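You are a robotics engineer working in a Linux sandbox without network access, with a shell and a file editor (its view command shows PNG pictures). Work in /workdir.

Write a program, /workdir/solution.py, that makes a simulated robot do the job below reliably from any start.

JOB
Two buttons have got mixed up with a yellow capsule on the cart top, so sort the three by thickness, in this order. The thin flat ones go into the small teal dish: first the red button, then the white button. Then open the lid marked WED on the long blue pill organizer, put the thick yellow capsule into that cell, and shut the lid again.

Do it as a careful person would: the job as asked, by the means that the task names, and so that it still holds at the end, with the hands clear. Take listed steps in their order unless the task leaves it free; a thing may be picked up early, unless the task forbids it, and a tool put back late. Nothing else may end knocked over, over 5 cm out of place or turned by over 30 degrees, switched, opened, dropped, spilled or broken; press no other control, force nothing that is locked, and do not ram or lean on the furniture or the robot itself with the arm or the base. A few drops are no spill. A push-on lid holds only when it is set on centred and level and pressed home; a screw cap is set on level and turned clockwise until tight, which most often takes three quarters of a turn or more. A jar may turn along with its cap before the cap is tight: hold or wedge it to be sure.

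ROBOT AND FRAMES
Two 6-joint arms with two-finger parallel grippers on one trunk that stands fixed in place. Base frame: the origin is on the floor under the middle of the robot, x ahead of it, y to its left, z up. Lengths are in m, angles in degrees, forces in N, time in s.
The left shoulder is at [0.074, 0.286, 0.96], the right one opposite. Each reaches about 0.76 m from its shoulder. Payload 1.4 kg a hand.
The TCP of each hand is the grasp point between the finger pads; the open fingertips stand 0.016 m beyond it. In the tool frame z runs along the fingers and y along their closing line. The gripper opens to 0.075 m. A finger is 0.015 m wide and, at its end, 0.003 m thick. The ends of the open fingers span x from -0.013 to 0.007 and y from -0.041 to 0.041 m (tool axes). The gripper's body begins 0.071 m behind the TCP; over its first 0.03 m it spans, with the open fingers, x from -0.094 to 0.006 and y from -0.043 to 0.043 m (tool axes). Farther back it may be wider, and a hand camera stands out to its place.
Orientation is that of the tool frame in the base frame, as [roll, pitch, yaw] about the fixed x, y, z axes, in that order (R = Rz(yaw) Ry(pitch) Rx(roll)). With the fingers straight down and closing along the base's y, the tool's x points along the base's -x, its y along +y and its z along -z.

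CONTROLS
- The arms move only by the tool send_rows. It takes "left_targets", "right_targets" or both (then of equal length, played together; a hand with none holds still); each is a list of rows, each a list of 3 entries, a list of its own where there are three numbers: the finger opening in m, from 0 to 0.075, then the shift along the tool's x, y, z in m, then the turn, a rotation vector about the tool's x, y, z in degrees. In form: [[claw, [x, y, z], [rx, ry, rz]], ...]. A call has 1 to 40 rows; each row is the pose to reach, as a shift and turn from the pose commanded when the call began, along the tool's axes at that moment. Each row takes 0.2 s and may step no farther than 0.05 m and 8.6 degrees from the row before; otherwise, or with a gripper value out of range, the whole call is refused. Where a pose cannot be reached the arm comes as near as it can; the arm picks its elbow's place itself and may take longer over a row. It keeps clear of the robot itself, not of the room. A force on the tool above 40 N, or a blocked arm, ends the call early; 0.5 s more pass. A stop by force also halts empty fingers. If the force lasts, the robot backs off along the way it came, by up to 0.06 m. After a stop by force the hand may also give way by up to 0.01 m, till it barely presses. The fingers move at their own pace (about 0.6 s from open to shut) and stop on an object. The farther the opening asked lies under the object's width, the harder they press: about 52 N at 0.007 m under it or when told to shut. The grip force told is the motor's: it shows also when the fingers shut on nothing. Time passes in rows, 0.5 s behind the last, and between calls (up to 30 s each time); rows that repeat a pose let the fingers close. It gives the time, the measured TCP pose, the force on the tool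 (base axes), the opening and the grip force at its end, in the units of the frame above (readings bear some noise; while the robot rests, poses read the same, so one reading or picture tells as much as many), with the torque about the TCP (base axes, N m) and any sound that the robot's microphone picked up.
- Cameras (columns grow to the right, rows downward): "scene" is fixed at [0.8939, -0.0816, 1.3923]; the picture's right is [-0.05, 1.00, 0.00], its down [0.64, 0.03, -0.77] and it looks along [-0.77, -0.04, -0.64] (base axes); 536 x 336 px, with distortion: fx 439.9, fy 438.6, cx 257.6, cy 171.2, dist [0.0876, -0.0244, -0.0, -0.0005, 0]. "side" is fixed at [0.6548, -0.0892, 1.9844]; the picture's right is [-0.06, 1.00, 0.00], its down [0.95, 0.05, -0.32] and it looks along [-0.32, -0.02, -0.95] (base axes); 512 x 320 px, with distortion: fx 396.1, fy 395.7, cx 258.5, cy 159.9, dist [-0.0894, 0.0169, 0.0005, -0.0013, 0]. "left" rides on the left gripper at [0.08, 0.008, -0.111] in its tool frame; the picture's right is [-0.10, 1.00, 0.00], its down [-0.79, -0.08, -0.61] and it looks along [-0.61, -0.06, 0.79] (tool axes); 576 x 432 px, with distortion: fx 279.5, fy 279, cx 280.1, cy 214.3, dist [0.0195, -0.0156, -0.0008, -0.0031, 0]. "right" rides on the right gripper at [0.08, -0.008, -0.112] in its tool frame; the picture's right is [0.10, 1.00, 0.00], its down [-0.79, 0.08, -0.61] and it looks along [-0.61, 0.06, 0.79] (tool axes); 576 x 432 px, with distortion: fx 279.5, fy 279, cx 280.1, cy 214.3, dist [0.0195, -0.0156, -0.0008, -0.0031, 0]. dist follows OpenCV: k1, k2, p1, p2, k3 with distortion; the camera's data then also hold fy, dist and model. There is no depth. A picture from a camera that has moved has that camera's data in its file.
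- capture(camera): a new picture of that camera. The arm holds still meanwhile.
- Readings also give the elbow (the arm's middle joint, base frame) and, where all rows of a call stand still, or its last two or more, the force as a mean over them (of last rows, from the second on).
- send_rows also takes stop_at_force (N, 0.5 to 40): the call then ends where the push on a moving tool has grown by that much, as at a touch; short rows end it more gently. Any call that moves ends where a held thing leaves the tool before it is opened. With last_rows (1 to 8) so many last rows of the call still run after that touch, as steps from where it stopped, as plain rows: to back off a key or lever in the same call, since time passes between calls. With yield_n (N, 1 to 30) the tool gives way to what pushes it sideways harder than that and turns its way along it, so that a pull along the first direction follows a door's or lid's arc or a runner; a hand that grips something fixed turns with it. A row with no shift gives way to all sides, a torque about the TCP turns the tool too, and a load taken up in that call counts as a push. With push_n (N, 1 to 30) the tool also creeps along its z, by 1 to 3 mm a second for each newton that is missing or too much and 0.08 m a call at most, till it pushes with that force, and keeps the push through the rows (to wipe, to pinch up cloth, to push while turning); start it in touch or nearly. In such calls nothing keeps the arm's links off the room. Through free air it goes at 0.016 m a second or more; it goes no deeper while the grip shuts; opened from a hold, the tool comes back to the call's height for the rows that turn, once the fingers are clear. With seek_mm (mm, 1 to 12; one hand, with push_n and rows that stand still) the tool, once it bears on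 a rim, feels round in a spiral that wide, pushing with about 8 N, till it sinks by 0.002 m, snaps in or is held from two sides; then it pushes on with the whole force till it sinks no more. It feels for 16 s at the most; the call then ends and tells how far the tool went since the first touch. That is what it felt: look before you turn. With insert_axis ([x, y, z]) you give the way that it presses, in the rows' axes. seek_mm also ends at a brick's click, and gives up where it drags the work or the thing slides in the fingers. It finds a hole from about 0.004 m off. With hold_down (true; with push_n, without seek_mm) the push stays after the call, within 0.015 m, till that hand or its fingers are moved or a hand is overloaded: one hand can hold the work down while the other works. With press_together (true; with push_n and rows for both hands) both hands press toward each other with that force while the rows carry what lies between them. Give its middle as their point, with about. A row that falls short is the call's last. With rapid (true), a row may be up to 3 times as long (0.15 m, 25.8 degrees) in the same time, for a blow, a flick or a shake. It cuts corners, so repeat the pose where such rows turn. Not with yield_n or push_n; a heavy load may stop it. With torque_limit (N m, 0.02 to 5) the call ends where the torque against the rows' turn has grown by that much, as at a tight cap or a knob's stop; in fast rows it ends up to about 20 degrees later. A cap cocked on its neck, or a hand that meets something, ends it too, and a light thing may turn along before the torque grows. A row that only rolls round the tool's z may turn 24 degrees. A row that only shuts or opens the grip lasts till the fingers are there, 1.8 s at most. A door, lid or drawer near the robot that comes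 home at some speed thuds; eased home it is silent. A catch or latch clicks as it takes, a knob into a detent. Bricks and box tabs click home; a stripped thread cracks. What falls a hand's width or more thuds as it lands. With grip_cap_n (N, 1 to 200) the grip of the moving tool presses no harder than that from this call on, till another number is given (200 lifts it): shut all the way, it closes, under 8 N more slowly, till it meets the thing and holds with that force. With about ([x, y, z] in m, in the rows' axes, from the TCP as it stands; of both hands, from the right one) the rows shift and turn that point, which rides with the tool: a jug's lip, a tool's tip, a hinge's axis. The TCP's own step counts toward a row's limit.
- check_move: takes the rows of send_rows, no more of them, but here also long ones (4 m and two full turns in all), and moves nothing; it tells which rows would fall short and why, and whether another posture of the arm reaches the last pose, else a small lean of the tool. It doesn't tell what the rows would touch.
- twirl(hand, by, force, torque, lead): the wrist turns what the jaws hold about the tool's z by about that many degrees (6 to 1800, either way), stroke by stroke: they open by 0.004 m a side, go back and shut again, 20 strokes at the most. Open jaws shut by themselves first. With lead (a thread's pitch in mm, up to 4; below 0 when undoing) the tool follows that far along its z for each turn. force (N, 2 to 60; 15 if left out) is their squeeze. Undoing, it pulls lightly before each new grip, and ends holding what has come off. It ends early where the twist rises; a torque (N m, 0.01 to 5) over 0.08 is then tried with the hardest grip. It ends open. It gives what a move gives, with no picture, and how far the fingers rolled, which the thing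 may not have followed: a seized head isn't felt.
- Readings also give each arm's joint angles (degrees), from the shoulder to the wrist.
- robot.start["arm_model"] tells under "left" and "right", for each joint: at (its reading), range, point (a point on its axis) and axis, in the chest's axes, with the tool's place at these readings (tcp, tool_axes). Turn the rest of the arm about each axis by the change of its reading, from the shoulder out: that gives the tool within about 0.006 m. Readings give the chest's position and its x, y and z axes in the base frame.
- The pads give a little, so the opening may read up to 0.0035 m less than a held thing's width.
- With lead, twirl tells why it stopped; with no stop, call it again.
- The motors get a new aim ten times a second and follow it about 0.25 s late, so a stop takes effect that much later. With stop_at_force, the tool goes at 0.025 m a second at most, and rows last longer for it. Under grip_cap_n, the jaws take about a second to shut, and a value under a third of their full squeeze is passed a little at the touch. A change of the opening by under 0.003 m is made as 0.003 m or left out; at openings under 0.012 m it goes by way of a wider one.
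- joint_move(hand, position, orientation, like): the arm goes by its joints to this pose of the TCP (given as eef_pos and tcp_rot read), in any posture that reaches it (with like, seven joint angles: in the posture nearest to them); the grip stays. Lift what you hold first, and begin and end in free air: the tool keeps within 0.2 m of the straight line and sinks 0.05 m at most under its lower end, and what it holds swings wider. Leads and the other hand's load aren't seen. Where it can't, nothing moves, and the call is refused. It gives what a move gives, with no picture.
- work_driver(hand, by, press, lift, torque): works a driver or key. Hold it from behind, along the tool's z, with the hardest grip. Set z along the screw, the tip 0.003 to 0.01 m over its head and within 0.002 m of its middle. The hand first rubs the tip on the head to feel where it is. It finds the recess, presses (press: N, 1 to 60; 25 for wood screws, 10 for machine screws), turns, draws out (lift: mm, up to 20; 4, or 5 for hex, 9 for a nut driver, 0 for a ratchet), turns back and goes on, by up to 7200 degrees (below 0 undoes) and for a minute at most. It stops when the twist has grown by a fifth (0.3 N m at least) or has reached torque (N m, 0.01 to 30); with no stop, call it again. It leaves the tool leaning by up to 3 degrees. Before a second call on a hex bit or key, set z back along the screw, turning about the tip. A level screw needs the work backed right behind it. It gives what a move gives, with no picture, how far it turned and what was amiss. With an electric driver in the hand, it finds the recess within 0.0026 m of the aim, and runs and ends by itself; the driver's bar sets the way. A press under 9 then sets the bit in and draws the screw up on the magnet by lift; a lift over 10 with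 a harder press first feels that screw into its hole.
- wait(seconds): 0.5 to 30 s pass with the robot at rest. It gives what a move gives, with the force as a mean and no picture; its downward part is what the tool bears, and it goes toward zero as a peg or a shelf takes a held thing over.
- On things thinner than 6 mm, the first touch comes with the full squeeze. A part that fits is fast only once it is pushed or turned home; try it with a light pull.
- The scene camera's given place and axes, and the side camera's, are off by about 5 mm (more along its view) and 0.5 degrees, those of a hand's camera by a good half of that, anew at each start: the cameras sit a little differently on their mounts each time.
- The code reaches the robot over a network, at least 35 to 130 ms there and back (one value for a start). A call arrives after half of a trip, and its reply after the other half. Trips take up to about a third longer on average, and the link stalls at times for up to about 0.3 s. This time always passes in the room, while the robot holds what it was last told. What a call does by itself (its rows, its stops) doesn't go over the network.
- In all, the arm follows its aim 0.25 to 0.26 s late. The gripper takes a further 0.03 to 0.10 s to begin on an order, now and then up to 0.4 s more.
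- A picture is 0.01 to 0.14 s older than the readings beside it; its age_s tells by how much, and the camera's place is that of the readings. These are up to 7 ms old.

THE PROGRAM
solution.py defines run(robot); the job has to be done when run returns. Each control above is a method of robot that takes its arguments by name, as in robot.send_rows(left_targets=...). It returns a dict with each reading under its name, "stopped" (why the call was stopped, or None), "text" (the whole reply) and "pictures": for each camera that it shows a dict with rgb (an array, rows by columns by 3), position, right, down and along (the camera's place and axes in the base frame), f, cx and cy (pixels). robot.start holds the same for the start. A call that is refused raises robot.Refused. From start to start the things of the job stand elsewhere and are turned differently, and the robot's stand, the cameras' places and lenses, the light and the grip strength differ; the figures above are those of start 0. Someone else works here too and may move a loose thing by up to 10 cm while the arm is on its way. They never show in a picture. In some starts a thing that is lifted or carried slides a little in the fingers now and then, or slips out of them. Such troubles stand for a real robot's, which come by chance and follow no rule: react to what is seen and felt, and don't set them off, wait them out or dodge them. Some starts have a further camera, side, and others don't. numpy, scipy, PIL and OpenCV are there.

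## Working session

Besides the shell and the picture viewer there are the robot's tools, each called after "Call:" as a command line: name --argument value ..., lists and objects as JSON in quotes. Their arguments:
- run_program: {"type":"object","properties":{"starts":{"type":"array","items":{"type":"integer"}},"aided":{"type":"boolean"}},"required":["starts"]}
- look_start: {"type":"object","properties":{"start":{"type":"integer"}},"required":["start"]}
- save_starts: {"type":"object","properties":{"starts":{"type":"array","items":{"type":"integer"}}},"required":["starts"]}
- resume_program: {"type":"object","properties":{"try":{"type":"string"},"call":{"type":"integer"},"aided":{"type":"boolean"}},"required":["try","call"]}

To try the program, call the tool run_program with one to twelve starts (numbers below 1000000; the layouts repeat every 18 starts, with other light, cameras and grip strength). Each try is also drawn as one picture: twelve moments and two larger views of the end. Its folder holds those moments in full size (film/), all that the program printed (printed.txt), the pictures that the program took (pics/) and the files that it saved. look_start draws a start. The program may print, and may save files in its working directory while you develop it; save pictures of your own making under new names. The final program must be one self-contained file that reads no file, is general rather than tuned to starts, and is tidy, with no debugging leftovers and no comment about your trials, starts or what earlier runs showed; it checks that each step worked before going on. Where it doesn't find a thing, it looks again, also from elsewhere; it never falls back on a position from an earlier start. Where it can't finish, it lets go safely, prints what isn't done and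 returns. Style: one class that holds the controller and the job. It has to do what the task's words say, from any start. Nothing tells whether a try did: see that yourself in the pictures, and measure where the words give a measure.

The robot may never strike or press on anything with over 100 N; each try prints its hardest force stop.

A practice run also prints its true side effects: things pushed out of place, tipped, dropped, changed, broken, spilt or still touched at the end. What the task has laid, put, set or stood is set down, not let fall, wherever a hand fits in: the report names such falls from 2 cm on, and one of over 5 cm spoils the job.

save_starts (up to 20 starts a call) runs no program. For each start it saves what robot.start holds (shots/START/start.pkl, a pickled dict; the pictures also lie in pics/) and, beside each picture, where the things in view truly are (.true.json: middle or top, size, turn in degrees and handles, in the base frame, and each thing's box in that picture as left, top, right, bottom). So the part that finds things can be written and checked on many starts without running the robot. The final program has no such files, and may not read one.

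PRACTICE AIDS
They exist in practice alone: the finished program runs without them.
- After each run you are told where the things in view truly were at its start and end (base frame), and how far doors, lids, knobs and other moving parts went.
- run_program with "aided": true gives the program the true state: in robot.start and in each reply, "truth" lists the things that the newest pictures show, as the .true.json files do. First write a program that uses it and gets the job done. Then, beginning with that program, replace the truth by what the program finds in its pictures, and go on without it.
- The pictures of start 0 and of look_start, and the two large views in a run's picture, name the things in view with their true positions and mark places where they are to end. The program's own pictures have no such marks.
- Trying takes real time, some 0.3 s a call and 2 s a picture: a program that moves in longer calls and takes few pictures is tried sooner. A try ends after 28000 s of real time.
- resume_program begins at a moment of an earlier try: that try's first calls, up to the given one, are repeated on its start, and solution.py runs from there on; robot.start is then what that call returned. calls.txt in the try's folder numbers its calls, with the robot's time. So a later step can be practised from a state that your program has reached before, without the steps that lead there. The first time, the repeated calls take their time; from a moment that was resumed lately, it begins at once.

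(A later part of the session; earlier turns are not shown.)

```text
truly, parts that move: morning pill organizer wednesday lid turns from 0 (shut) to 110 (open) degrees: -0 at the start, -0 to 106.6 on the way, -0 at the end; microwave power dial turns from 0 (shut) to 180 (open) degrees: 180 at the start, 180 to 180 on the way, 180 at the end; microwave timer turns from 0 (shut) to 200 (open) degrees: 0 at the start, 0 to 0 on the way, 0 at the end; morning pill organizer saturday lid turns from 0 (shut) to 110 (open) degrees: -0 at the start, -0 to -0 on the way, -0 at the end; morning pill organizer friday lid turns from 0 (shut) to 110 (open) degrees: -0 at the start, -0 to -0 on the way, -0 at the end; morning pill organizer tuesday lid turns from 0 (shut) to 110 (open) degrees: -0 at the start, -0 to -0 on the way, -0 at the end; morning pill organizer monday lid turns from 0 (shut) to 110 (open) degrees: -0 at the start, -0 to -0 on the way, -0 at the end; morning pill organizer sunday lid turns from 0 (shut) to 110 (open) degrees: -0 at the start, -0 to -0 on the way, -0 at the end

start 57: the program ran to its end; ended at 468 s after 196 calls; force stops 0; side effects: none; picture: runs/049_start57/film.png
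truly, at the start (base frame, m): coat button middle [0.396, -0.053, 0.802], turned 56.0 degrees; pill dish middle [0.516, -0.195, 0.81], turned 124.0 degrees; coat button middle [0.39, -0.109, 0.802], turned 119.0 degrees; morning pill organizer wednesday lid middle [0.495, 0.02, 0.826], turned to -0.0 degrees (shut 0.0, open 110.0); fish oil capsule middle [0.437, 0.009, 0.805], turned 26.0 degrees; morning pill organizer wednesday cell top [0.5, 0.02, 0.804], turned -90.0 degrees; microwave power dial middle [0.383, 0.32, 1.04], turned to 180.0 degrees (shut 0.0, open 180.0); microwave timer middle [0.383, 0.32, 0.93], turned to 0.0 degrees (shut 0.0, open 200.0); morning pill organizer tuesday lid middle [0.495, 0.056, 0.826], turned to -0.0 degrees (shut 0.0, open 110.0); morning pill organizer monday lid middle [0.495, 0.091, 0.826], turned to -0.0 degrees (shut 0.0, open 110.0); morning pill organizer saturday lid middle [0.495, -0.087, 0.826], turned to -0.0 degrees (shut 0.0, open 110.0); morning pill organizer friday lid middle [0.495, -0.052, 0.826], turned to -0.0 degrees (shut 0.0, open 110.0); morning pill organizer sunday lid middle [0.495, 0.127, 0.826], turned to -0.0 degrees (shut 0.0, open 110.0); morning pill organizer thursday lid middle [0.495, -0.016, 0.826], turned to -0.0 degrees (shut 0.0, open 110.0); morning pill organizer middle [0.5, 0.02, 0.812], turned -90.0 degrees; cart leaf bracket middle [0.339, 0.334, 0.733], turned to 0.0 degrees (shut 0.0, open 90.0)
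truly, at the end (base frame, m): coat button middle [0.498, -0.196, 0.807], turned 57.0 degrees; pill dish middle [0.516, -0.195, 0.81], turned 124.0 degrees; coat button middle [0.539, -0.195, 0.807], turned 117.0 degrees; morning pill organizer wednesday lid middle [0.502, 0.021, 0.826], turned to -0.0 degrees (shut 0.0, open 110.0); fish oil capsule middle [0.506, 0.022, 0.809], turned 0.0 degrees; morning pill organizer wednesday cell top [0.507, 0.021, 0.804], turned -91.0 degrees; microwave timer middle [0.383, 0.32, 0.93], turned to 0.0 degrees (shut 0.0, open 200.0); microwave power dial middle [0.383, 0.32, 1.04], turned to 180.0 degrees (shut 0.0, open 180.0); cart leaf bracket middle [0.339, 0.334, 0.733], turned to 0.0 degrees (shut 0.0, open 90.0); morning pill organizer sunday lid middle [0.504, 0.128, 0.826], turned to -0.0 degrees (shut 0.0, open 110.0); microwave door middle [0.403, 0.576, 0.972], turned to 0.0 degrees (shut 0.0, open 100.0); morning pill organizer monday lid middle [0.504, 0.092, 0.826], turned to -0.0 degrees (shut 0.0, open 110.0); morning pill organizer saturday lid middle [0.499, -0.086, 0.826], turned to -0.0 degrees (shut 0.0, open 110.0); utensil carousel turntable middle [0.5, 0.468, 1.148], turned to 0.0 degrees (shut 0.0, open 360.0); morning pill organizer tuesday lid middle [0.503, 0.057, 0.826], turned to -0.0 degrees (shut 0.0, open 110.0); morning pill organizer friday lid middle [0.5, -0.051, 0.826], turned to -0.0 degrees (shut 0.0, open 110.0)
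truly, parts that move: morning pill organizer wednesday lid turns from 0 (shut) to 110 (open) degrees: -0 at the start, -0 to 107.7 on the way, -0 at the end; microwave power dial turns from 0 (shut) to 180 (open) degrees: 180 at the start, 180 to 180 on the way, 180 at the end; microwave timer turns from 0 (shut) to 200 (open) degrees: 0 at the start, 0 to 0 on the way, 0 at the end; morning pill organizer tuesday lid turns from 0 (shut) to 110 (open) degrees: -0 at the start, -0 to -0 on the way, -0 at the end; morning pill organizer monday lid turns from 0 (shut) to 110 (open) degrees: -0 at the start, -0 to -0 on the way, -0 at the end; morning pill organizer saturday lid turns from 0 (shut) to 110 (open) degrees: -0 at the start, -0 to -0 on the way, -0 at the end; morning pill organizer friday lid turns from 0 (shut) to 110 (open) degrees: -0 at the start, -0 to -0 on the way, -0 at the end; morning pill organizer sunday lid turns from 0 (shut) to 110 (open) degrees: -0 at the start, -0 to -0 on the way, -0 at the end

start 58: the program ran to its end; ended at 374 s after 152 calls; force stops 0; side effects: none; picture: runs/049_start58/film.png
truly, at the start (base frame, m): coat button middle [0.382, 0.037, 0.802], turned 128.0 degrees; pill dish middle [0.52, -0.092, 0.81], turned 125.0 degrees; coat button middle [0.371, -0.108, 0.802], turned 115.0 degrees; morning pill organizer wednesday lid middle [0.465, 0.117, 0.826], turned to -0.0 degrees (shut 0.0, open 110.0); fish oil capsule middle [0.391, 0.086, 0.805], turned 164.0 degrees; morning pill organizer wednesday cell top [0.47, 0.117, 0.804], turned -90.0 degrees; microwave power dial middle [0.383, 0.37, 1.04], turned to 180.0 degrees (shut 0.0, open 180.0); microwave timer middle [0.383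, 0.37, 0.93], turned to 0.0 degrees (shut 0.0, open 200.0); morning pill organizer monday lid middle [0.465, 0.188, 0.826], turned to -0.0 degrees (shut 0.0, open 110.0); morning pill organizer tuesday lid middle [0.465, 0.153, 0.826], turned to -0.0 degrees (shut 0.0, open 110.0); morning pill organizer sunday lid middle [0.465, 0.224, 0.826], turned to -0.0 degrees (shut 0.0, open 110.0); morning pill organizer thursday lid middle [0.465, 0.081, 0.826], turned to -0.0 degrees (shut 0.0, open 110.0); morning pill organizer middle [0.47, 0.117, 0.812], turned -90.0 degrees; morning pill organizer friday lid middle [0.465, 0.045, 0.826], turned to -0.0 degrees (shut 0.0, open 110.0); morning pill organizer saturday lid middle [0.465, 0.01, 0.826], turned to -0.0 degrees (shut 0.0, open 110.0); cart leaf bracket middle [0.339, 0.384, 0.733], turned to 0.0 degrees (shut 0.0, open 90.0)
truly, at the end (base frame, m): coat button middle [0.508, -0.092, 0.807], turned 128.0 degrees; pill dish middle [0.522, -0.092, 0.81], turned 125.0 degrees; coat button middle [0.542, -0.092, 0.807], turned 114.0 degrees; morning pill organizer wednesday lid middle [0.472, 0.12, 0.826], turned to -0.0 degrees (shut 0.0, open 110.0); morning pill organizer wednesday cell top [0.477, 0.119, 0.804], turned -91.0 degrees; microwave timer middle [0.383, 0.37, 0.93], turned to 0.0 degrees (shut 0.0, open 200.0); microwave power dial middle [0.383, 0.37, 1.04], turned to 180.0 degrees (shut 0.0, open 180.0); morning pill organizer sunday lid middle [0.475, 0.227, 0.826], turned to -0.0 degrees (shut 0.0, open 110.0); cart leaf bracket middle [0.339, 0.384, 0.733], turned to 0.0 degrees (shut 0.0, open 90.0); morning pill organizer monday lid middle [0.474, 0.191, 0.826], turned to -0.0 degrees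 (shut 0.0, open 110.0); morning pill organizer tuesday lid middle [0.473, 0.155, 0.826], turned to -0.0 degrees (shut 0.0, open 110.0); morning pill organizer middle [0.477, 0.12, 0.812], turned -91.0 degrees; morning pill organizer thursday lid middle [0.472, 0.084, 0.826], turned to -0.0 degrees (shut 0.0, open 110.0); morning pill organizer friday lid middle [0.471, 0.048, 0.826], turned to -0.0 degrees (shut 0.0, open 110.0); morning pill organizer saturday lid middle [0.47, 0.012, 0.826], turned to -0.0 degrees (shut 0.0, open 110.0); microwave door middle [0.403, 0.626, 0.972], turned to 0.0 degrees (shut 0.0, open 100.0)
truly, parts that move: morning pill organizer wednesday lid turns from 0 (shut) to 110 (open) degrees: -0 at the start, -0 to 106.5 on the way, -0 at the end; microwave power dial turns from 0 (shut) to 180 (open) degrees: 180 at the start, 180 to 180 on the way, 180 at the end; microwave timer turns from 0 (shut) to 200 (open) degrees: 0 at the start, 0 to 0 on the way, 0 at the end; morning pill organizer monday lid turns from 0 (shut) to 110 (open) degrees: -0 at the start, -0 to -0 on the way, -0 at the end; morning pill organizer tuesday lid turns from 0 (shut) to 110 (open) degrees: -0 at the start, -0 to -0 on the way, -0 at the end; morning pill organizer sunday lid turns from 0 (shut) to 110 (open) degrees: -0 at the start, -0 to -0 on the way, -0 at the end; morning pill organizer thursday lid turns from 0 (shut) to 110 (open) degrees: -0 at the start, -0 to -0 on the way, -0 at the end; morning pill organizer friday lid turns from 0 (shut) to 110 (open) degrees: -0 at the start, -0 to -0 on the way, -0 at the end

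start 59: the program ran to its end; ended at 385 s after 167 calls; force stops 0; side effects: none; picture: runs/049_start59/film.png
truly, at the start (base frame, m): coat button middle [0.387, 0.073, 0.802], turned 9.0 degrees; pill dish middle [0.442, -0.182, 0.81], turned 144.0 degrees; coat button middle [0.37, -0.028, 0.802], turned 84.0 degrees; morning pill organizer wednesday lid middle [0.465, 0.1, 0.826], turned to -0.0 degrees (shut 0.0, open 110.0); fish oil capsule middle [0.364, 0.133, 0.805], turned 146.0 degrees; morning pill organizer wednesday cell top [0.47, 0.1, 0.804], turned -90.0 degrees; microwave power dial middle [0.383, 0.32, 1.04], turned to 180.0 degrees (shut 0.0, open 180.0); microwave timer middle [0.383, 0.32, 0.93], turned to 0.0 degrees (shut 0.0, open 200.0); morning pill organizer monday lid middle [0.465, 0.171, 0.826], turned to -0.0 degrees (shut 0.0, open 110.0); morning pill organizer sunday lid middle [0.465, 0.207, 0.826], turned to -0.0 degrees (shut 0.0, open 110.0); morning pill organizer tuesday lid middle [0.465, 0.136, 0.826], turned to -0.0 degrees (shut 0.0, open 110.0); morning pill organizer saturday lid middle [0.465, -0.007, 0.826], turned to -0.0 degrees (shut 0.0, open 110.0); morning pill organizer thursday lid middle [0.465, 0.064, 0.826], turned to -0.0 degrees (shut 0.0, open 110.0); morning pill organizer middle [0.47, 0.1, 0.812], turned -90.0 degrees; morning pill organizer friday lid middle [0.465, 0.028, 0.826], turned to -0.0 degrees (shut 0.0, open 110.0); cart leaf bracket middle [0.339, 0.334, 0.733], turned to 0.0 degrees (shut 0.0, open 90.0)
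truly, at the end (base frame, m): coat button middle [0.427, -0.185, 0.807], turned 9.0 degrees; pill dish middle [0.444, -0.184, 0.81], turned 143.0 degrees; coat button middle [0.464, -0.186, 0.807], turned 82.0 degrees; morning pill organizer wednesday lid middle [0.481, 0.1, 0.826], turned to -0.0 degrees (shut 0.0, open 110.0); morning pill organizer wednesday cell top [0.486, 0.099, 0.804], turned -96.0 degrees; cart leaf bracket middle [0.339, 0.334, 0.733], turned to 0.0 degrees (shut 0.0, open 90.0); morning pill organizer sunday lid middle [0.493, 0.207, 0.826], turned to -0.0 degrees (shut 0.0, open 110.0); morning pill organizer monday lid middle [0.489, 0.171, 0.826], turned to -0.0 degrees (shut 0.0, open 110.0); morning pill organizer tuesday lid middle [0.485, 0.136, 0.826], turned to -0.0 degrees (shut 0.0, open 110.0); morning pill organizer middle [0.486, 0.1, 0.812], turned -96.0 degrees; morning pill organizer thursday lid middle [0.478, 0.065, 0.826], turned to -0.0 degrees (shut 0.0, open 110.0); microwave door middle [0.403, 0.576, 0.972], turned to 0.0 degrees (shut 0.0, open 100.0); morning pill organizer friday lid middle [0.474, 0.029, 0.826], turned to -0.0 degrees (shut 0.0, open 110.0); utensil carousel turntable middle [0.5, 0.468, 1.148], turned to 0.0 degrees (shut 0.0, open 360.0); morning pill organizer saturday lid middle [0.47, -0.006, 0.826], turned to -0.0 degrees (shut 0.0, open 110.0); microwave middle [0.591, 0.52, 0.967], turned -90.0 degrees
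truly, parts that move: morning pill organizer wednesday lid turns from 0 (shut) to 110 (open) degrees: -0 at the start, -0 to 110 on the way, -0 at the end; microwave power dial turns from 0 (shut) to 180 (open) degrees: 180 at the start, 180 to 180 on the way, 180 at the end; microwave timer turns from 0 (shut) to 200 (open) degrees: 0 at the start, 0 to 0 on the way, 0 at the end; morning pill organizer monday lid turns from 0 (shut) to 110 (open) degrees: -0 at the start, -0 to -0 on the way, -0 at the end; morning pill organizer sunday lid turns from 0 (shut) to 110 (open) degrees: -0 at the start, -0 to -0 on the way, -0 at the end; morning pill organizer tuesday lid turns from 0 (shut) to 110 (open) degrees: -0 at the start, -0 to -0 on the way, -0 at the end; morning pill organizer saturday lid turns from 0 (shut) to 110 (open) degrees: -0 at the start, -0 to -0 on the way, -0 at the end; morning pill organizer thursday lid turns from 0 (shut) to 110 (open) degrees: -0 at the start, -0 to -0 on the way, -0 at the end

start 60: the program ran to its end; ended at 380 s after 158 calls; force stops 0; side effects: none; picture: runs/049_start60/film.png
truly, at the start (base frame, m): coat button middle [0.419, 0.125, 0.802], turned 87.0 degrees; pill dish middle [0.422, -0.028, 0.81], turned -53.0 degrees; coat button middle [0.412, 0.085, 0.802], turned -154.0 degrees; morning pill organizer wednesday lid middle [0.465, 0.197, 0.826], turned to -0.0 degrees (shut 0.0, open 110.0); fish oil capsule middle [0.375, 0.273, 0.805], turned -150.0 degrees; morning pill organizer wednesday cell top [0.47, 0.197, 0.804], turned -90.0 degrees; microwave power dial middle [0.383, 0.42, 1.04], turned to 180.0 degrees (shut 0.0, open 180.0); microwave timer middle [0.383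, 0.42, 0.93], turned to 0.0 degrees (shut 0.0, open 200.0); morning pill organizer monday lid middle [0.465, 0.268, 0.826], turned to -0.0 degrees (shut 0.0, open 110.0); morning pill organizer sunday lid middle [0.465, 0.304, 0.826], turned to -0.0 degrees (shut 0.0, open 110.0); morning pill organizer tuesday lid middle [0.465, 0.233, 0.826], turned to -0.0 degrees (shut 0.0, open 110.0); morning pill organizer thursday lid middle [0.465, 0.161, 0.826], turned to -0.0 degrees (shut 0.0, open 110.0); morning pill organizer middle [0.47, 0.197, 0.812], turned -90.0 degrees; morning pill organizer friday lid middle [0.465, 0.125, 0.826], turned to -0.0 degrees (shut 0.0, open 110.0); morning pill organizer saturday lid middle [0.465, 0.09, 0.826], turned to -0.0 degrees (shut 0.0, open 110.0); cart leaf bracket middle [0.339, 0.434, 0.733], turned to 0.0 degrees (shut 0.0, open 90.0)
truly, at the end (base frame, m): coat button middle [0.436, -0.028, 0.807], turned 86.0 degrees; pill dish middle [0.422, -0.028, 0.81], turned -53.0 degrees; coat button middle [0.402, -0.028, 0.807], turned -153.0 degrees; morning pill organizer wednesday lid middle [0.467, 0.199, 0.826], turned to -0.0 degrees (shut 0.0, open 110.0); fish oil capsule middle [0.473, 0.202, 0.809], turned -175.0 degrees; morning pill organizer wednesday cell top [0.472, 0.199, 0.804], turned -90.0 degrees; morning pill organizer monday lid middle [0.467, 0.27, 0.826], turned to -0.0 degrees (shut 0.0, open 110.0); morning pill organizer sunday lid middle [0.467, 0.306, 0.826], turned to -0.0 degrees (shut 0.0, open 110.0); morning pill organizer tuesday lid middle [0.467, 0.235, 0.826], turned to -0.0 degrees (shut 0.0, open 110.0); morning pill organizer thursday lid middle [0.467, 0.163, 0.826], turned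 to -0.0 degrees (shut 0.0, open 110.0); morning pill organizer middle [0.472, 0.199, 0.812], turned -90.0 degrees; cart leaf bracket middle [0.339, 0.434, 0.733], turned to 0.0 degrees (shut 0.0, open 90.0); morning pill organizer friday lid middle [0.467, 0.127, 0.826], turned to -0.0 degrees (shut 0.0, open 110.0); morning pill organizer saturday lid middle [0.467, 0.092, 0.826], turned to -0.0 degrees (shut 0.0, open 110.0); utensil carousel turntable middle [0.5, 0.568, 1.148], turned to 0.0 degrees (shut 0.0, open 360.0); microwave middle [0.591, 0.62, 0.967], turned -90.0 degrees
truly, parts that move: morning pill organizer wednesday lid turns from 0 (shut) to 110 (open) degrees: -0 at the start, -0 to 105.9 on the way, -0 at the end; microwave power dial turns from 0 (shut) to 180 (open) degrees: 180 at the start, 180 to 180 on the way, 180 at the end; microwave timer turns from 0 (shut) to 200 (open) degrees: 0 at the start, 0 to 0 on the way, 0 at the end; morning pill organizer monday lid turns from 0 (shut) to 110 (open) degrees: -0 at the start, -0 to -0 on the way, -0 at the end; morning pill organizer sunday lid turns from 0 (shut) to 110 (open) degrees: -0 at the start, -0 to -0 on the way, -0 at the end; morning pill organizer tuesday lid turns from 0 (shut) to 110 (open) degrees: -0 at the start, -0 to -0 on the way, -0 at the end; morning pill organizer thursday lid turns from 0 (shut) to 110 (open) degrees: -0 at the start, -0 to -0 on the way, -0 at the end; morning pill organizer friday lid turns from 0 (shut) to 110 (open) degrees: -0 at the start, -0 to -0 on the way, -0 at the end

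start 61: the program ran to its end; ended at 417 s after 177 calls; force stops 0; side effects: none; picture: runs/049_start61/film.png
truly, at the start (base frame, m): coat button middle [0.376, 0.009, 0.802], turned 1.0 degrees; pill dish middle [0.506, -0.164, 0.81], turned 165.0 degrees; coat button middle [0.393, -0.073, 0.802], turned -55.0 degrees; morning pill organizer wednesday lid middle [0.493, 0.07, 0.826], turned to -0.0 degrees (shut 0.0, open 110.0); fish oil capsule middle [0.386, 0.18, 0.805], turned 166.0 degrees; morning pill organizer wednesday cell top [0.498, 0.07, 0.804], turned -90.0 degrees; microwave timer middle [0.383, 0.37, 0.93], turned to 0.0 degrees (shut 0.0, open 200.0); morning pill organizer monday lid middle [0.493, 0.141, 0.826], turned to -0.0 degrees (shut 0.0, open 110.0); morning pill organizer sunday lid middle [0.493, 0.177, 0.826], turned to -0.0 degrees (shut 0.0, open 110.0); morning pill organizer tuesday lid middle [0.493, 0.106, 0.826], turned to -0.0 degrees (shut 0.0, open 110.0); morning pill organizer thursday lid middle [0.493, 0.034, 0.826], turned to -0.0 degrees (shut 0.0, open 110.0); morning pill organizer middle [0.498, 0.07, 0.812], turned -90.0 degrees; morning pill organizer friday lid middle [0.493, -0.002, 0.826], turned to -0.0 degrees (shut 0.0, open 110.0); morning pill organizer saturday lid middle [0.493, -0.037, 0.826], turned to -0.0 degrees (shut 0.0, open 110.0); cart leaf bracket middle [0.339, 0.384, 0.733], turned to 0.0 degrees (shut 0.0, open 90.0); utensil carousel turntable middle [0.5, 0.518, 1.148], turned to 0.0 degrees (shut 0.0, open 360.0)
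truly, at the end (base frame, m): coat button middle [0.493, -0.166, 0.807], turned 1.0 degrees; pill dish middle [0.506, -0.164, 0.81], turned 165.0 degrees; coat button middle [0.521, -0.161, 0.807], turned -40.0 degrees; morning pill organizer wednesday lid middle [0.501, 0.07, 0.826], turned to -0.0 degrees (shut 0.0, open 110.0); morning pill organizer wednesday cell top [0.506, 0.069, 0.804], turned -93.0 degrees; cart leaf bracket middle [0.339, 0.384, 0.733], turned to 0.0 degrees (shut 0.0, open 90.0); morning pill organizer sunday lid middle [0.506, 0.177, 0.826], turned to -0.0 degrees (shut 0.0, open 110.0); morning pill organizer monday lid middle [0.504, 0.141, 0.826], turned to -0.0 degrees (shut 0.0, open 110.0); morning pill organizer tuesday lid middle [0.502, 0.105, 0.826], turned to -0.0 degrees (shut 0.0, open 110.0); morning pill organizer middle [0.506, 0.07, 0.812], turned -93.0 degrees; morning pill organizer saturday lid middle [0.496, -0.037, 0.826], turned to -0.0 degrees (shut 0.0, open 110.0); morning pill organizer thursday lid middle [0.499, 0.034, 0.826], turned to -0.0 degrees (shut 0.0, open 110.0); microwave door middle [0.403, 0.626, 0.972], turned to 0.0 degrees (shut 0.0, open 100.0); utensil carousel turntable middle [0.5, 0.518, 1.148], turned to 0.0 degrees (shut 0.0, open 360.0); morning pill organizer friday lid middle [0.498, -0.002, 0.826], turned to -0.0 degrees (shut 0.0, open 110.0); microwave middle [0.591, 0.57, 0.967], turned -90.0 degrees
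truly, parts that move: morning pill organizer wednesday lid turns from 0 (shut) to 110 (open) degrees: -0 at the start, -0 to 106.1 on the way, -0 at the end; microwave timer turns from 0 (shut) to 200 (open) degrees: 0 at the start, 0 to 0 on the way, 0 at the end; morning pill organizer monday lid turns from 0 (shut) to 110 (open) degrees: -0 at the start, -0 to -0 on the way, -0 at the end; morning pill organizer sunday lid turns from 0 (shut) to 110 (open) degrees: -0 at the start, -0 to -0 on the way, -0 at the end; morning pill organizer tuesday lid turns from 0 (shut) to 110 (open) degrees: -0 at the start, -0 to -0 on the way, -0 at the end; morning pill organizer thursday lid turns from 0 (shut) to 110 (open) degrees: -0 at the start, -0 to -0 on the way, -0 at the end; morning pill organizer friday lid turns from 0 (shut) to 110 (open) degrees: -0 at the start, -0 to -0 on the way, -0 at the end; morning pill organizer saturday lid turns from 0 (shut) to 110 (open) degrees: -0 at the start, -0 to -0 on the way, -0 at the end

start 62: the program ran to its end; ended at 404 s after 170 calls; force stops 0; side effects: none; picture: runs/049_start62/film.png
truly, at the start (base frame, m): coat button middle [0.393, 0.104, 0.802], turned -163.0 degrees; pill dish middle [0.575, -0.138, 0.81], turned -54.0 degrees; coat button middle [0.385, 0.058, 0.802], turned -109.0 degrees; morning pill organizer wednesday lid middle [0.465, 0.113, 0.826], turned to -0.0 degrees (shut 0.0, open 110.0); fish oil capsule middle [0.389, 0.224, 0.805], turned -31.0 degrees; morning pill organizer wednesday cell top [0.47, 0.113, 0.804], turned -90.0 degrees; microwave power dial middle [0.383, 0.37, 1.04], turned to 180.0 degrees (shut 0.0, open 180.0); microwave timer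 middle [0.383, 0.37, 0.93], turned to 0.0 degrees (shut 0.0, open 200.0); morning pill organizer monday lid middle [0.465, 0.184, 0.826], turned to -0.0 degrees (shut 0.0, open 110.0); morning pill organizer sunday lid middle [0.465, 0.22, 0.826], turned to -0.0 degrees (shut 0.0, open 110.0); morning pill organizer tuesday lid middle [0.465, 0.149, 0.826], turned to -0.0 degrees (shut 0.0, open 110.0); morning pill organizer saturday lid middle [0.465, 0.006, 0.826], turned to -0.0 degrees (shut 0.0, open 110.0); morning pill organizer thursday lid middle [0.465, 0.077, 0.826], turned to -0.0 degrees (shut 0.0, open 110.0); morning pill organizer middle [0.47, 0.113, 0.812], turned -90.0 degrees; morning pill organizer friday lid middle [0.465, 0.041, 0.826], turned to -0.0 degrees (shut 0.0, open 110.0); cart leaf bracket middle [0.339, 0.384, 0.733], turned to 0.0 degrees (shut 0.0, open 90.0)
truly, at the end (base frame, m): coat button middle [0.593, -0.14, 0.807], turned -165.0 degrees; pill dish middle [0.574, -0.136, 0.81], turned -56.0 degrees; coat button middle [0.561, -0.14, 0.807], turned -115.0 degrees; morning pill organizer wednesday lid middle [0.47, 0.115, 0.826], turned to -0.0 degrees (shut 0.0, open 110.0); morning pill organizer wednesday cell top [0.475, 0.114, 0.804], turned -91.0 degrees; microwave power dial middle [0.383, 0.37, 1.04], turned to 180.0 degrees (shut 0.0, open 180.0); morning pill organizer sunday lid middle [0.472, 0.222, 0.826], turned to -0.0 degrees (shut 0.0, open 110.0); morning pill organizer monday lid middle [0.472, 0.186, 0.826], turned to -0.0 degrees (shut 0.0, open 110.0); cart leaf bracket middle [0.339, 0.384, 0.733], turned to 0.0 degrees (shut 0.0, open 90.0); morning pill organizer tuesday lid middle [0.471, 0.15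, 0.826], turned to -0.0 degrees (shut 0.0, open 110.0); morning pill organizer middle [0.475, 0.115, 0.812], turned -91.0 degrees; morning pill organizer thursday lid middle [0.47, 0.079, 0.826], turned to -0.0 degrees (shut 0.0, open 110.0); morning pill organizer friday lid middle [0.469, 0.043, 0.826], turned to -0.0 degrees (shut 0.0, open 110.0); morning pill organizer saturday lid middle [0.469, 0.007, 0.826], turned to -0.0 degrees (shut 0.0, open 110.0); microwave door middle [0.403, 0.626, 0.972], turned to 0.0 degrees (shut 0.0, open 100.0); utensil carousel turntable middle [0.5, 0.518, 1.148], turned to 0.0 degrees (shut 0.0, open 360.0)
truly, parts that move: morning pill organizer wednesday lid turns from 0 (shut) to 110 (open) degrees: -0 at the start, -0 to 104.9 on the way, -0 at the end; microwave power dial turns from 0 (shut) to 180 (open) degrees: 180 at the start, 180 to 180 on the way, 180 at the end; microwave timer turns from 0 (shut) to 200 (open) degrees: 0 at the start, 0 to 0 on the way, 0 at the end; morning pill organizer monday lid turns from 0 (shut) to 110 (open) degrees: -0 at the start, -0 to -0 on the way, -0 at the end; morning pill organizer sunday lid turns from 0 (shut) to 110 (open) degrees: -0 at the start, -0 to -0 on the way, -0 at the end; morning pill organizer tuesday lid turns from 0 (shut) to 110 (open) degrees: -0 at the start, -0 to -0 on the way, -0 at the end; morning pill organizer saturday lid turns from 0 (shut) to 110 (open) degrees: -0 at the start, -0 to -0 on the way, -0 at the end; morning pill organizer thursday lid turns from 0 (shut) to 110 (open) degrees: -0 at the start, -0 to -0 on the way, -0 at the end

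start 63: the program ran to its end; ended at 401 s after 174 calls; force stops 0; side effects: none; picture: runs/049_start63/film.png
truly, at the start (base frame, m): coat button middle [0.369, 0.093, 0.802], turned -37.0 degrees; pill dish middle [0.458, -0.117, 0.81], turned 81.0 degrees; coat button middle [0.364, -0.086, 0.802], turned -10.0 degrees; morning pill organizer wednesday lid middle [0.421, 0.12, 0.826], turned to -0.0 degrees (shut 0.0, open 110.0); fish oil capsule middle [0.359, 0.178, 0.805], turned -10.0 degrees; morning pill organizer wednesday cell top [0.426, 0.12, 0.804], turned -90.0 degrees; morning pill organizer tuesday lid middle [0.421, 0.156, 0.826], turned to -0.0 degrees (shut 0.0, open 110.0); morning pill organizer monday lid middle [0.421, 0.191, 0.826], turned to -0.0 degrees (shut 0.0, open 110.0); morning pill organizer sunday lid middle [0.421, 0.227, 0.826], turned to -0.0 degrees (shut 0.0, open 110.0); morning pill organizer thursday lid middle [0.421, 0.084, 0.826], turned to -0.0 degrees (shut 0.0, open 110.0); morning pill organizer middle [0.426, 0.12, 0.812], turned -90.0 degrees; morning pill organizer saturday lid middle [0.421, 0.013, 0.826], turned to -0.0 degrees (shut 0.0, open 110.0); morning pill organizer friday lid middle [0.421, 0.048, 0.826], turned to -0.0 degrees (shut 0.0, open 110.0); microwave power dial middle [0.383, 0.42, 1.04], turned to 180.0 degrees (shut 0.0, open 180.0); microwave timer middle [0.383, 0.42, 0.93], turned to 0.0 degrees (shut 0.0, open 200.0); cart leaf bracket middle [0.339, 0.434, 0.733], turned to 0.0 degrees (shut 0.0, open 90.0)
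truly, at the end (base frame, m): coat button middle [0.475, -0.115, 0.807], turned -37.0 degrees; pill dish middle [0.458, -0.114, 0.81], turned 81.0 degrees; coat button middle [0.445, -0.114, 0.807], turned -9.0 degrees; morning pill organizer wednesday lid middle [0.426, 0.12, 0.826], turned to -0.0 degrees (shut 0.0, open 110.0); morning pill organizer wednesday cell top [0.431, 0.12, 0.804], turned -91.0 degrees; microwave timer middle [0.383, 0.42, 0.93], turned to 0.0 degrees (shut 0.0, open 200.0); microwave power dial middle [0.383, 0.42, 1.04], turned to 180.0 degrees (shut 0.0, open 180.0); morning pill organizer sunday lid middle [0.429, 0.227, 0.826], turned to -0.0 degrees (shut 0.0, open 110.0); morning pill organizer monday lid middle [0.428, 0.191, 0.826], turned to -0.0 degrees (shut 0.0, open 110.0); morning pill organizer tuesday lid middle [0.427, 0.156, 0.826], turned to -0.0 degrees (shut 0.0, open 110.0); morning pill organizer middle [0.431, 0.12, 0.812], turned -91.0 degrees; cart leaf bracket middle [0.339, 0.434, 0.733], turned to 0.0 degrees (shut 0.0, open 90.0); morning pill organizer thursday lid middle [0.425, 0.084, 0.826], turned to -0.0 degrees (shut 0.0, open 110.0); morning pill organizer friday lid middle [0.424, 0.049, 0.826], turned to -0.0 degrees (shut 0.0, open 110.0); morning pill organizer saturday lid middle [0.423, 0.013, 0.826], turned to -0.0 degrees (shut 0.0, open 110.0); utensil carousel turntable middle [0.5, 0.568, 1.148], turned to 0.0 degrees (shut 0.0, open 360.0)
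truly, parts that move: morning pill organizer wednesday lid turns from 0 (shut) to 110 (open) degrees: -0 at the start, -0 to 107.7 on the way, -0 at the end; morning pill organizer tuesday lid turns from 0 (shut) to 110 (open) degrees: -0 at the start, -0 to -0 on the way, -0 at the end; morning pill organizer monday lid turns from 0 (shut) to 110 (open) degrees: -0 at the start, -0 to -0 on the way, -0 at the end; morning pill organizer sunday lid turns from 0 (shut) to 110 (open) degrees: -0 at the start, -0 to -0 on the way, -0 at the end; morning pill organizer thursday lid turns from 0 (shut) to 110 (open) degrees: -0 at the start, -0 to -0 on the way, -0 at the end; morning pill organizer saturday lid turns from 0 (shut) to 110 (open) degrees: -0 at the start, -0 to -0 on the way, -0 at the end; morning pill organizer friday lid turns from 0 (shut) to 110 (open) degrees: -0 at the start, -0 to -0 on the way, -0 at the end; microwave power dial turns from 0 (shut) to 180 (open) degrees: 180 at the start, 180 to 180 on the way, 180 at the end

start 64: the program ran to its end; ended at 380 s after 163 calls; force stops 1, the hardest at 40 N; side effects: none; picture: runs/049_start64/film.png
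truly, at the start (base frame, m): coat button middle [0.492, 0.002, 0.802], turned 95.0 degrees; pill dish middle [0.447, -0.148, 0.81], turned 38.0 degrees; coat button middle [0.367, -0.038, 0.802], turned -37.0 degrees; morning pill organizer wednesday lid middle [0.435, 0.07, 0.826], turned to -0.0 degrees (shut 0.0, open 110.0); fish oil capsule middle [0.384, 0.165, 0.805], turned 162.0 degrees; morning pill organizer wednesday cell top [0.44, 0.07, 0.804], turned -90.0 degrees; morning pill organizer monday lid middle [0.435, 0.141, 0.826], turned to -0.0 degrees (shut 0.0, open 110.0); morning pill organizer sunday lid middle [0.435, 0.177, 0.826], turned to -0.0 degrees (shut 0.0, open 110.0); morning pill organizer tuesday lid middle [0.435, 0.106, 0.826], turned to -0.0 degrees (shut 0.0, open 110.0); microwave power dial middle [0.383, 0.37, 1.04], turned to 180.0 degrees (shut 0.0, open 180.0); microwave timer middle [0.383, 0.37, 0.93], turned to 0.0 degrees (shut 0.0, open 200.0); morning pill organizer saturday lid middle [0.435, -0.037, 0.826], turned to -0.0 degrees (shut 0.0, open 110.0); morning pill organizer thursday lid middle [0.435, 0.034, 0.826], turned to -0.0 degrees (shut 0.0, open 110.0); morning pill organizer middle [0.44, 0.07, 0.812], turned -90.0 degrees; morning pill organizer friday lid middle [0.435, -0.002, 0.826], turned to -0.0 degrees (shut 0.0, open 110.0); cart leaf bracket middle [0.339, 0.384, 0.733], turned to 0.0 degrees (shut 0.0, open 90.0)
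truly, at the end (base frame, m): coat button middle [0.463, -0.148, 0.807], turned 95.0 degrees; pill dish middle [0.447, -0.148, 0.81], turned 38.0 degrees; coat button middle [0.432, -0.148, 0.807], turned -38.0 degrees; morning pill organizer wednesday lid middle [0.444, 0.07, 0.826], turned to -0.0 degrees (shut 0.0, open 110.0); morning pill organizer wednesday cell top [0.449, 0.07, 0.804], turned -93.0 degrees; microwave timer middle [0.383, 0.37, 0.93], turned to 0.0 degrees (shut 0.0, open 200.0); microwave power dial middle [0.383, 0.37, 1.04], turned to 180.0 degrees (shut 0.0, open 180.0); morning pill organizer sunday lid middle [0.449, 0.177, 0.826], turned to -0.0 degrees (shut 0.0, open 110.0); cart leaf bracket middle [0.339, 0.384, 0.733], turned to 0.0 degrees (shut 0.0, open 90.0); morning pill organizer monday lid middle [0.448, 0.141, 0.826], turned to -0.0 degrees (shut 0.0, open 110.0); morning pill organizer tuesday lid middle [0.446, 0.106, 0.826], turned to -0.0 degrees (shut 0.0, open 110.0); morning pill organizer middle [0.449, 0.07, 0.812], turned -93.0 degrees; morning pill organizer saturday lid middle [0.438, -0.037, 0.826], turned to -0.0 degrees (shut 0.0, open 110.0); morning pill organizer thursday lid middle [0.442, 0.034, 0.826], turned to -0.0 degrees (shut 0.0, open 110.0); morning pill organizer friday lid middle [0.44, -0.001, 0.826], turned to -0.0 degrees (shut 0.0, open 110.0); microwave door middle [0.403, 0.626, 0.972], turned to 0.0 degrees (shut 0.0, open 100.0)
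truly, parts that move: morning pill organizer wednesday lid turns from 0 (shut) to 110 (open) degrees: -0 at the start, -0 to 106.2 on the way, -0 at the end; morning pill organizer monday lid turns from 0 (shut) to 110 (open) degrees: -0 at the start, -0 to -0 on the way, -0 at the end; morning pill organizer sunday lid turns from 0 (shut) to 110 (open) degrees: -0 at the start, -0 to -0 on the way, -0 at the end; morning pill organizer tuesday lid turns from 0 (shut) to 110 (open) degrees: -0 at the start, -0 to -0 on the way, -0 at the end; microwave power dial turns from 0 (shut) to 180 (open) degrees: 180 at the start, 180 to 180 on the way, 180 at the end; microwave timer turns from 0 (shut) to 200 (open) degrees: 0 at the start, 0 to 0 on the way, 0 at the end; morning pill organizer saturday lid turns from 0 (shut) to 110 (open) degrees: -0 at the start, -0 to -0 on the way, -0 at the end; morning pill organizer thursday lid turns from 0 (shut) to 110 (open) degrees: -0 at the start, -0 to -0 on the way, -0 at the end

start 65: the program ran to its end; ended at 376 s after 159 calls; force stops 0; side effects: none; picture: runs/049_start65/film.png
truly, at the start (base frame, m): coat button middle [0.39, 0.104, 0.802], turned 83.0 degrees; pill dish middle [0.405, -0.16, 0.81], turned -120.0 degrees; coat button middle [0.387, -0.053, 0.802], turned -30.0 degrees; morning pill organizer wednesday lid middle [0.442, 0.07, 0.826], turned to -0.0 degrees (shut 0.0, open 110.0); fish oil capsule middle [0.354, 0.134, 0.805], turned 91.0 degrees; morning pill organizer wednesday cell top [0.447, 0.07, 0.804], turned -90.0 degrees; morning pill organizer monday lid middle [0.442, 0.141, 0.826], turned to -0.0 degrees (shut 0.0, open 110.0); morning pill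 organizer tuesday lid middle [0.442, 0.106, 0.826], turned to -0.0 degrees (shut 0.0, open 110.0); morning pill organizer sunday lid middle [0.442, 0.177, 0.826], turned to -0.0 degrees (shut 0.0, open 110.0); morning pill organizer thursday lid middle [0.442, 0.034, 0.826], turned to -0.0 degrees (shut 0.0, open 110.0); morning pill organizer middle [0.447, 0.07, 0.812], turned -90.0 degrees; morning pill organizer saturday lid middle [0.442, -0.037, 0.826], turned to -0.0 degrees (shut 0.0, open 110.0); microwave timer middle [0.383, 0.37, 0.93], turned to 0.0 degrees (shut 0.0, open 200.0); morning pill organizer friday lid middle [0.442, -0.002, 0.826], turned to -0.0 degrees (shut 0.0, open 110.0); cart leaf bracket middle [0.339, 0.384, 0.733], turned to 0.0 degrees (shut 0.0, open 90.0)
truly, at the end (base frame, m): coat button middle [0.425, -0.158, 0.807], turned 82.0 degrees; pill dish middle [0.405, -0.16, 0.81], turned -120.0 degrees; coat button middle [0.387, -0.167, 0.807], turned -30.0 degrees; morning pill organizer wednesday lid middle [0.448, 0.07, 0.826], turned to -0.0 degrees (shut 0.0, open 110.0); morning pill organizer wednesday cell top [0.453, 0.07, 0.804], turned -92.0 degrees; morning pill organizer sunday lid middle [0.452, 0.177, 0.826], turned to -0.0 degrees (shut 0.0, open 110.0); cart leaf bracket middle [0.339, 0.384, 0.733], turned to 0.0 degrees (shut 0.0, open 90.0); morning pill organizer monday lid middle [0.451, 0.142, 0.826], turned to -0.0 degrees (shut 0.0, open 110.0); morning pill organizer tuesday lid middle [0.449, 0.106, 0.826], turned to -0.0 degrees (shut 0.0, open 110.0); morning pill organizer middle [0.453, 0.07, 0.812], turned -92.0 degrees; morning pill organizer thursday lid middle [0.447, 0.035, 0.826], turned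 to -0.0 degrees (shut 0.0, open 110.0); morning pill organizer saturday lid middle [0.444, -0.037, 0.826], turned to -0.0 degrees (shut 0.0, open 110.0); morning pill organizer friday lid middle [0.446, -0.001, 0.826], turned to -0.0 degrees (shut 0.0, open 110.0); microwave door middle [0.403, 0.626, 0.972], turned to 0.0 degrees (shut 0.0, open 100.0); utensil carousel turntable middle [0.5, 0.518, 1.148], turned to 0.0 degrees (shut 0.0, open 360.0); microwave middle [0.591, 0.57, 0.967], turned -90.0 degrees
truly, parts that move: morning pill organizer wednesday lid turns from 0 (shut) to 110 (open) degrees: -0 at the start, -0 to 108.8 on the way, -0 at the end; morning pill organizer monday lid turns from 0 (shut) to 110 (open) degrees: -0 at the start, -0 to -0 on the way, -0 at the end; morning pill organizer tuesday lid turns from 0 (shut) to 110 (open) degrees: -0 at the start, -0 to -0 on the way, -0 at the end; morning pill organizer sunday lid turns from 0 (shut) to 110 (open) degrees: -0 at the start, -0 to -0 on the way, -0 at the end; morning pill organizer thursday lid turns from 0 (shut) to 110 (open) degrees: -0 at the start, -0 to -0 on the way, -0 at the end; morning pill organizer saturday lid turns from 0 (shut) to 110 (open) degrees: -0 at the start, -0 to -0 on the way, -0 at the end; microwave timer turns from 0 (shut) to 200 (open) degrees: 0 at the start, 0 to 0 on the way, 0 at the end; morning pill organizer friday lid turns from 0 (shut) to 110 (open) degrees: -0 at the start, -0 to -0 on the way, -0 at the end
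```

```bash
cd /workdir; ls runs/049_start54; cat runs/049_start54/printed.txt; head -5 runs/049_start54/calls.txt; awk 'NR>55' runs/049_start54/calls.txt | cut -c1-130 | tr '\n' ';' | cut -c1-9000
```

```text
calls.txt
film
film.png
pics
printed.txt
solution.py
1 6.9 s send_rows
2 11.1 s send_rows
3 11.2 s capture
4 14.0 s send_rows
5 18.3 s send_rows
56 129.8 s send_rows;57 138.5 s send_rows;58 139.4 s send_rows;59 139.5 s capture;60 142.1 s send_rows;61 146.4 s send_rows;62 146.4 s capture;63 152.0 s send_rows;64 152.1 s capture;65 158.4 s send_rows;66 158.4 s capture;67 161.6 s send_rows;68 168.2 s send_rows;69 168.3 s capture;70 172.1 s send_rows;71 174.7 s send_rows;72 180.3 s send_rows;73 180.4 s capture;74 182.6 s send_rows;75 184.1 s send_rows;76 186.1 s send_rows;77 188.6 s send_rows;78 191.4 s send_rows;79 192.5 s send_rows;80 192.6 s capture;81 193.9 s send_rows;82 196.2 s send_rows;83 198.0 s send_rows;84 199.6 s send_rows;85 202.1 s send_rows;86 203.5 s send_rows;87 205.4 s send_rows;88 210.2 s send_rows;89 211.7 s send_rows;90 213.6 s send_rows;91 214.9 s send_rows;92 215.9 s wait;93 216.7 s joint_move;94 218.0 s send_rows;95 218.8 s joint_move;96 220.1 s send_rows;97 222.9 s send_rows;98 225.1 s send_rows;99 225.1 s capture;100 227.3 s send_rows;101 229.4 s send_rows;102 232.2 s send_rows;103 235.6 s send_rows;104 239.2 s send_rows;105 239.9 s joint_move;106 242.5 s send_rows;107 247.6 s send_rows;108 255.1 s send_rows;109 255.1 s capture;110 261.0 s send_rows;111 261.1 s capture;112 264.1 s send_rows;113 268.4 s send_rows;114 268.4 s capture;115 272.0 s send_rows;116 272.0 s capture;117 274.5 s send_rows;118 276.5 s send_rows;119 277.9 s send_rows;120 280.1 s send_rows;121 281.1 s wait;122 281.9 s joint_move;123 283.2 s send_rows;124 285.6 s send_rows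;125 286.9 s send_rows;126 289.3 s send_rows;127 290.6 s send_rows;128 293.5 s send_rows;129 294.9 s send_rows;130 297.0 s send_rows;131 298.4 s send_rows;132 300.7 s send_rows;133 302.1 s send_rows;134 304.4 s send_rows;135 305.8 s send_rows;136 308.1 s send_rows;137 310.3 s send_rows;138 310.3 s capture;139 312.4 s send_rows;140 314.8 s send_rows;141 319.0 s send_rows;142 319.1 s capture;143 322.0 s send_rows;144 326.2 s send_rows;145 326.3 s capture;146 329.6 s send_rows;147 329.6 s capture;148 331.8 s send_rows;149 333.3 s send_rows;150 334.9 s send_rows;151 336.4 s send_rows;152 338.4 s send_rows;153 339.7 s send_rows;154 342.1 s send_rows;155 344.2 s send_rows;156 344.3 s capture;157 346.2 s send_rows;158 348.6 s send_rows;159 352.8 s send_rows;160 352.9 s capture;161 355.6 s send_rows;162 359.9 s send_rows;163 359.9 s capture;164 362.8 s send_rows;165 362.8 s capture;166 364.8 s send_rows;167 366.7 s send_rows;168 368.5 s send_rows;169 369.2 s joint_move;170 370.6 s send_rows;171 372.9 s send_rows;172 374.3 s send_rows;173 376.6 s send_rows;174 377.8 s send_rows;175 380.1 s send_rows;176 382.3 s send_rows;177 382.3 s capture;178 387.0 s send_rows;179 387.1 s capture;180 390.5 s send_rows;181 390.5 s capture;182 392.3 s send_rows;183 393.9 s send_rows;184 395.4 s send_rows;185 397.0 s send_rows;186 399.5 s send_rows;187 400.9 s send_rows;188 403.2 s send_rows;189 407.7 s send_rows;190 407.7 s capture;191 413.2 s send_rows;192 413.3 s capture;193 416.3 s send_rows;194 420.6 s send_rows;195 422.3 s send_rows;196 423.9 s send_rows;197 425.4 s send_rows;198 430.4 s send_rows;199 435.8 s send_rows;200 435.9 s capture;201 438.2 s send_rows;202 441.2 s send_rows;203 442.7 s send_rows;204 444.3 s send_rows;205 445.8 s send_rows;206 448.4 s send_rows;207 450.3 s send_rows;208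 452.1 s send_rows;209 453.8 s send_rows;210 455.6 s send_rows;211 459.1 s send_rows;212 462.1 s send_rows;213 463.3 s send_rows;214 465.6 s send_rows;215 467.2 s send_rows;216 468.7 s send_rows;217 470.3 s send_rows;218 472.8 s send_rows;219 474.8 s send_rows;220 476.7 s send_rows;221 478.9 s send_rows;222 481.8 s send_rows;223 490.5 s send_rows;224 494.0 s send_rows;
```

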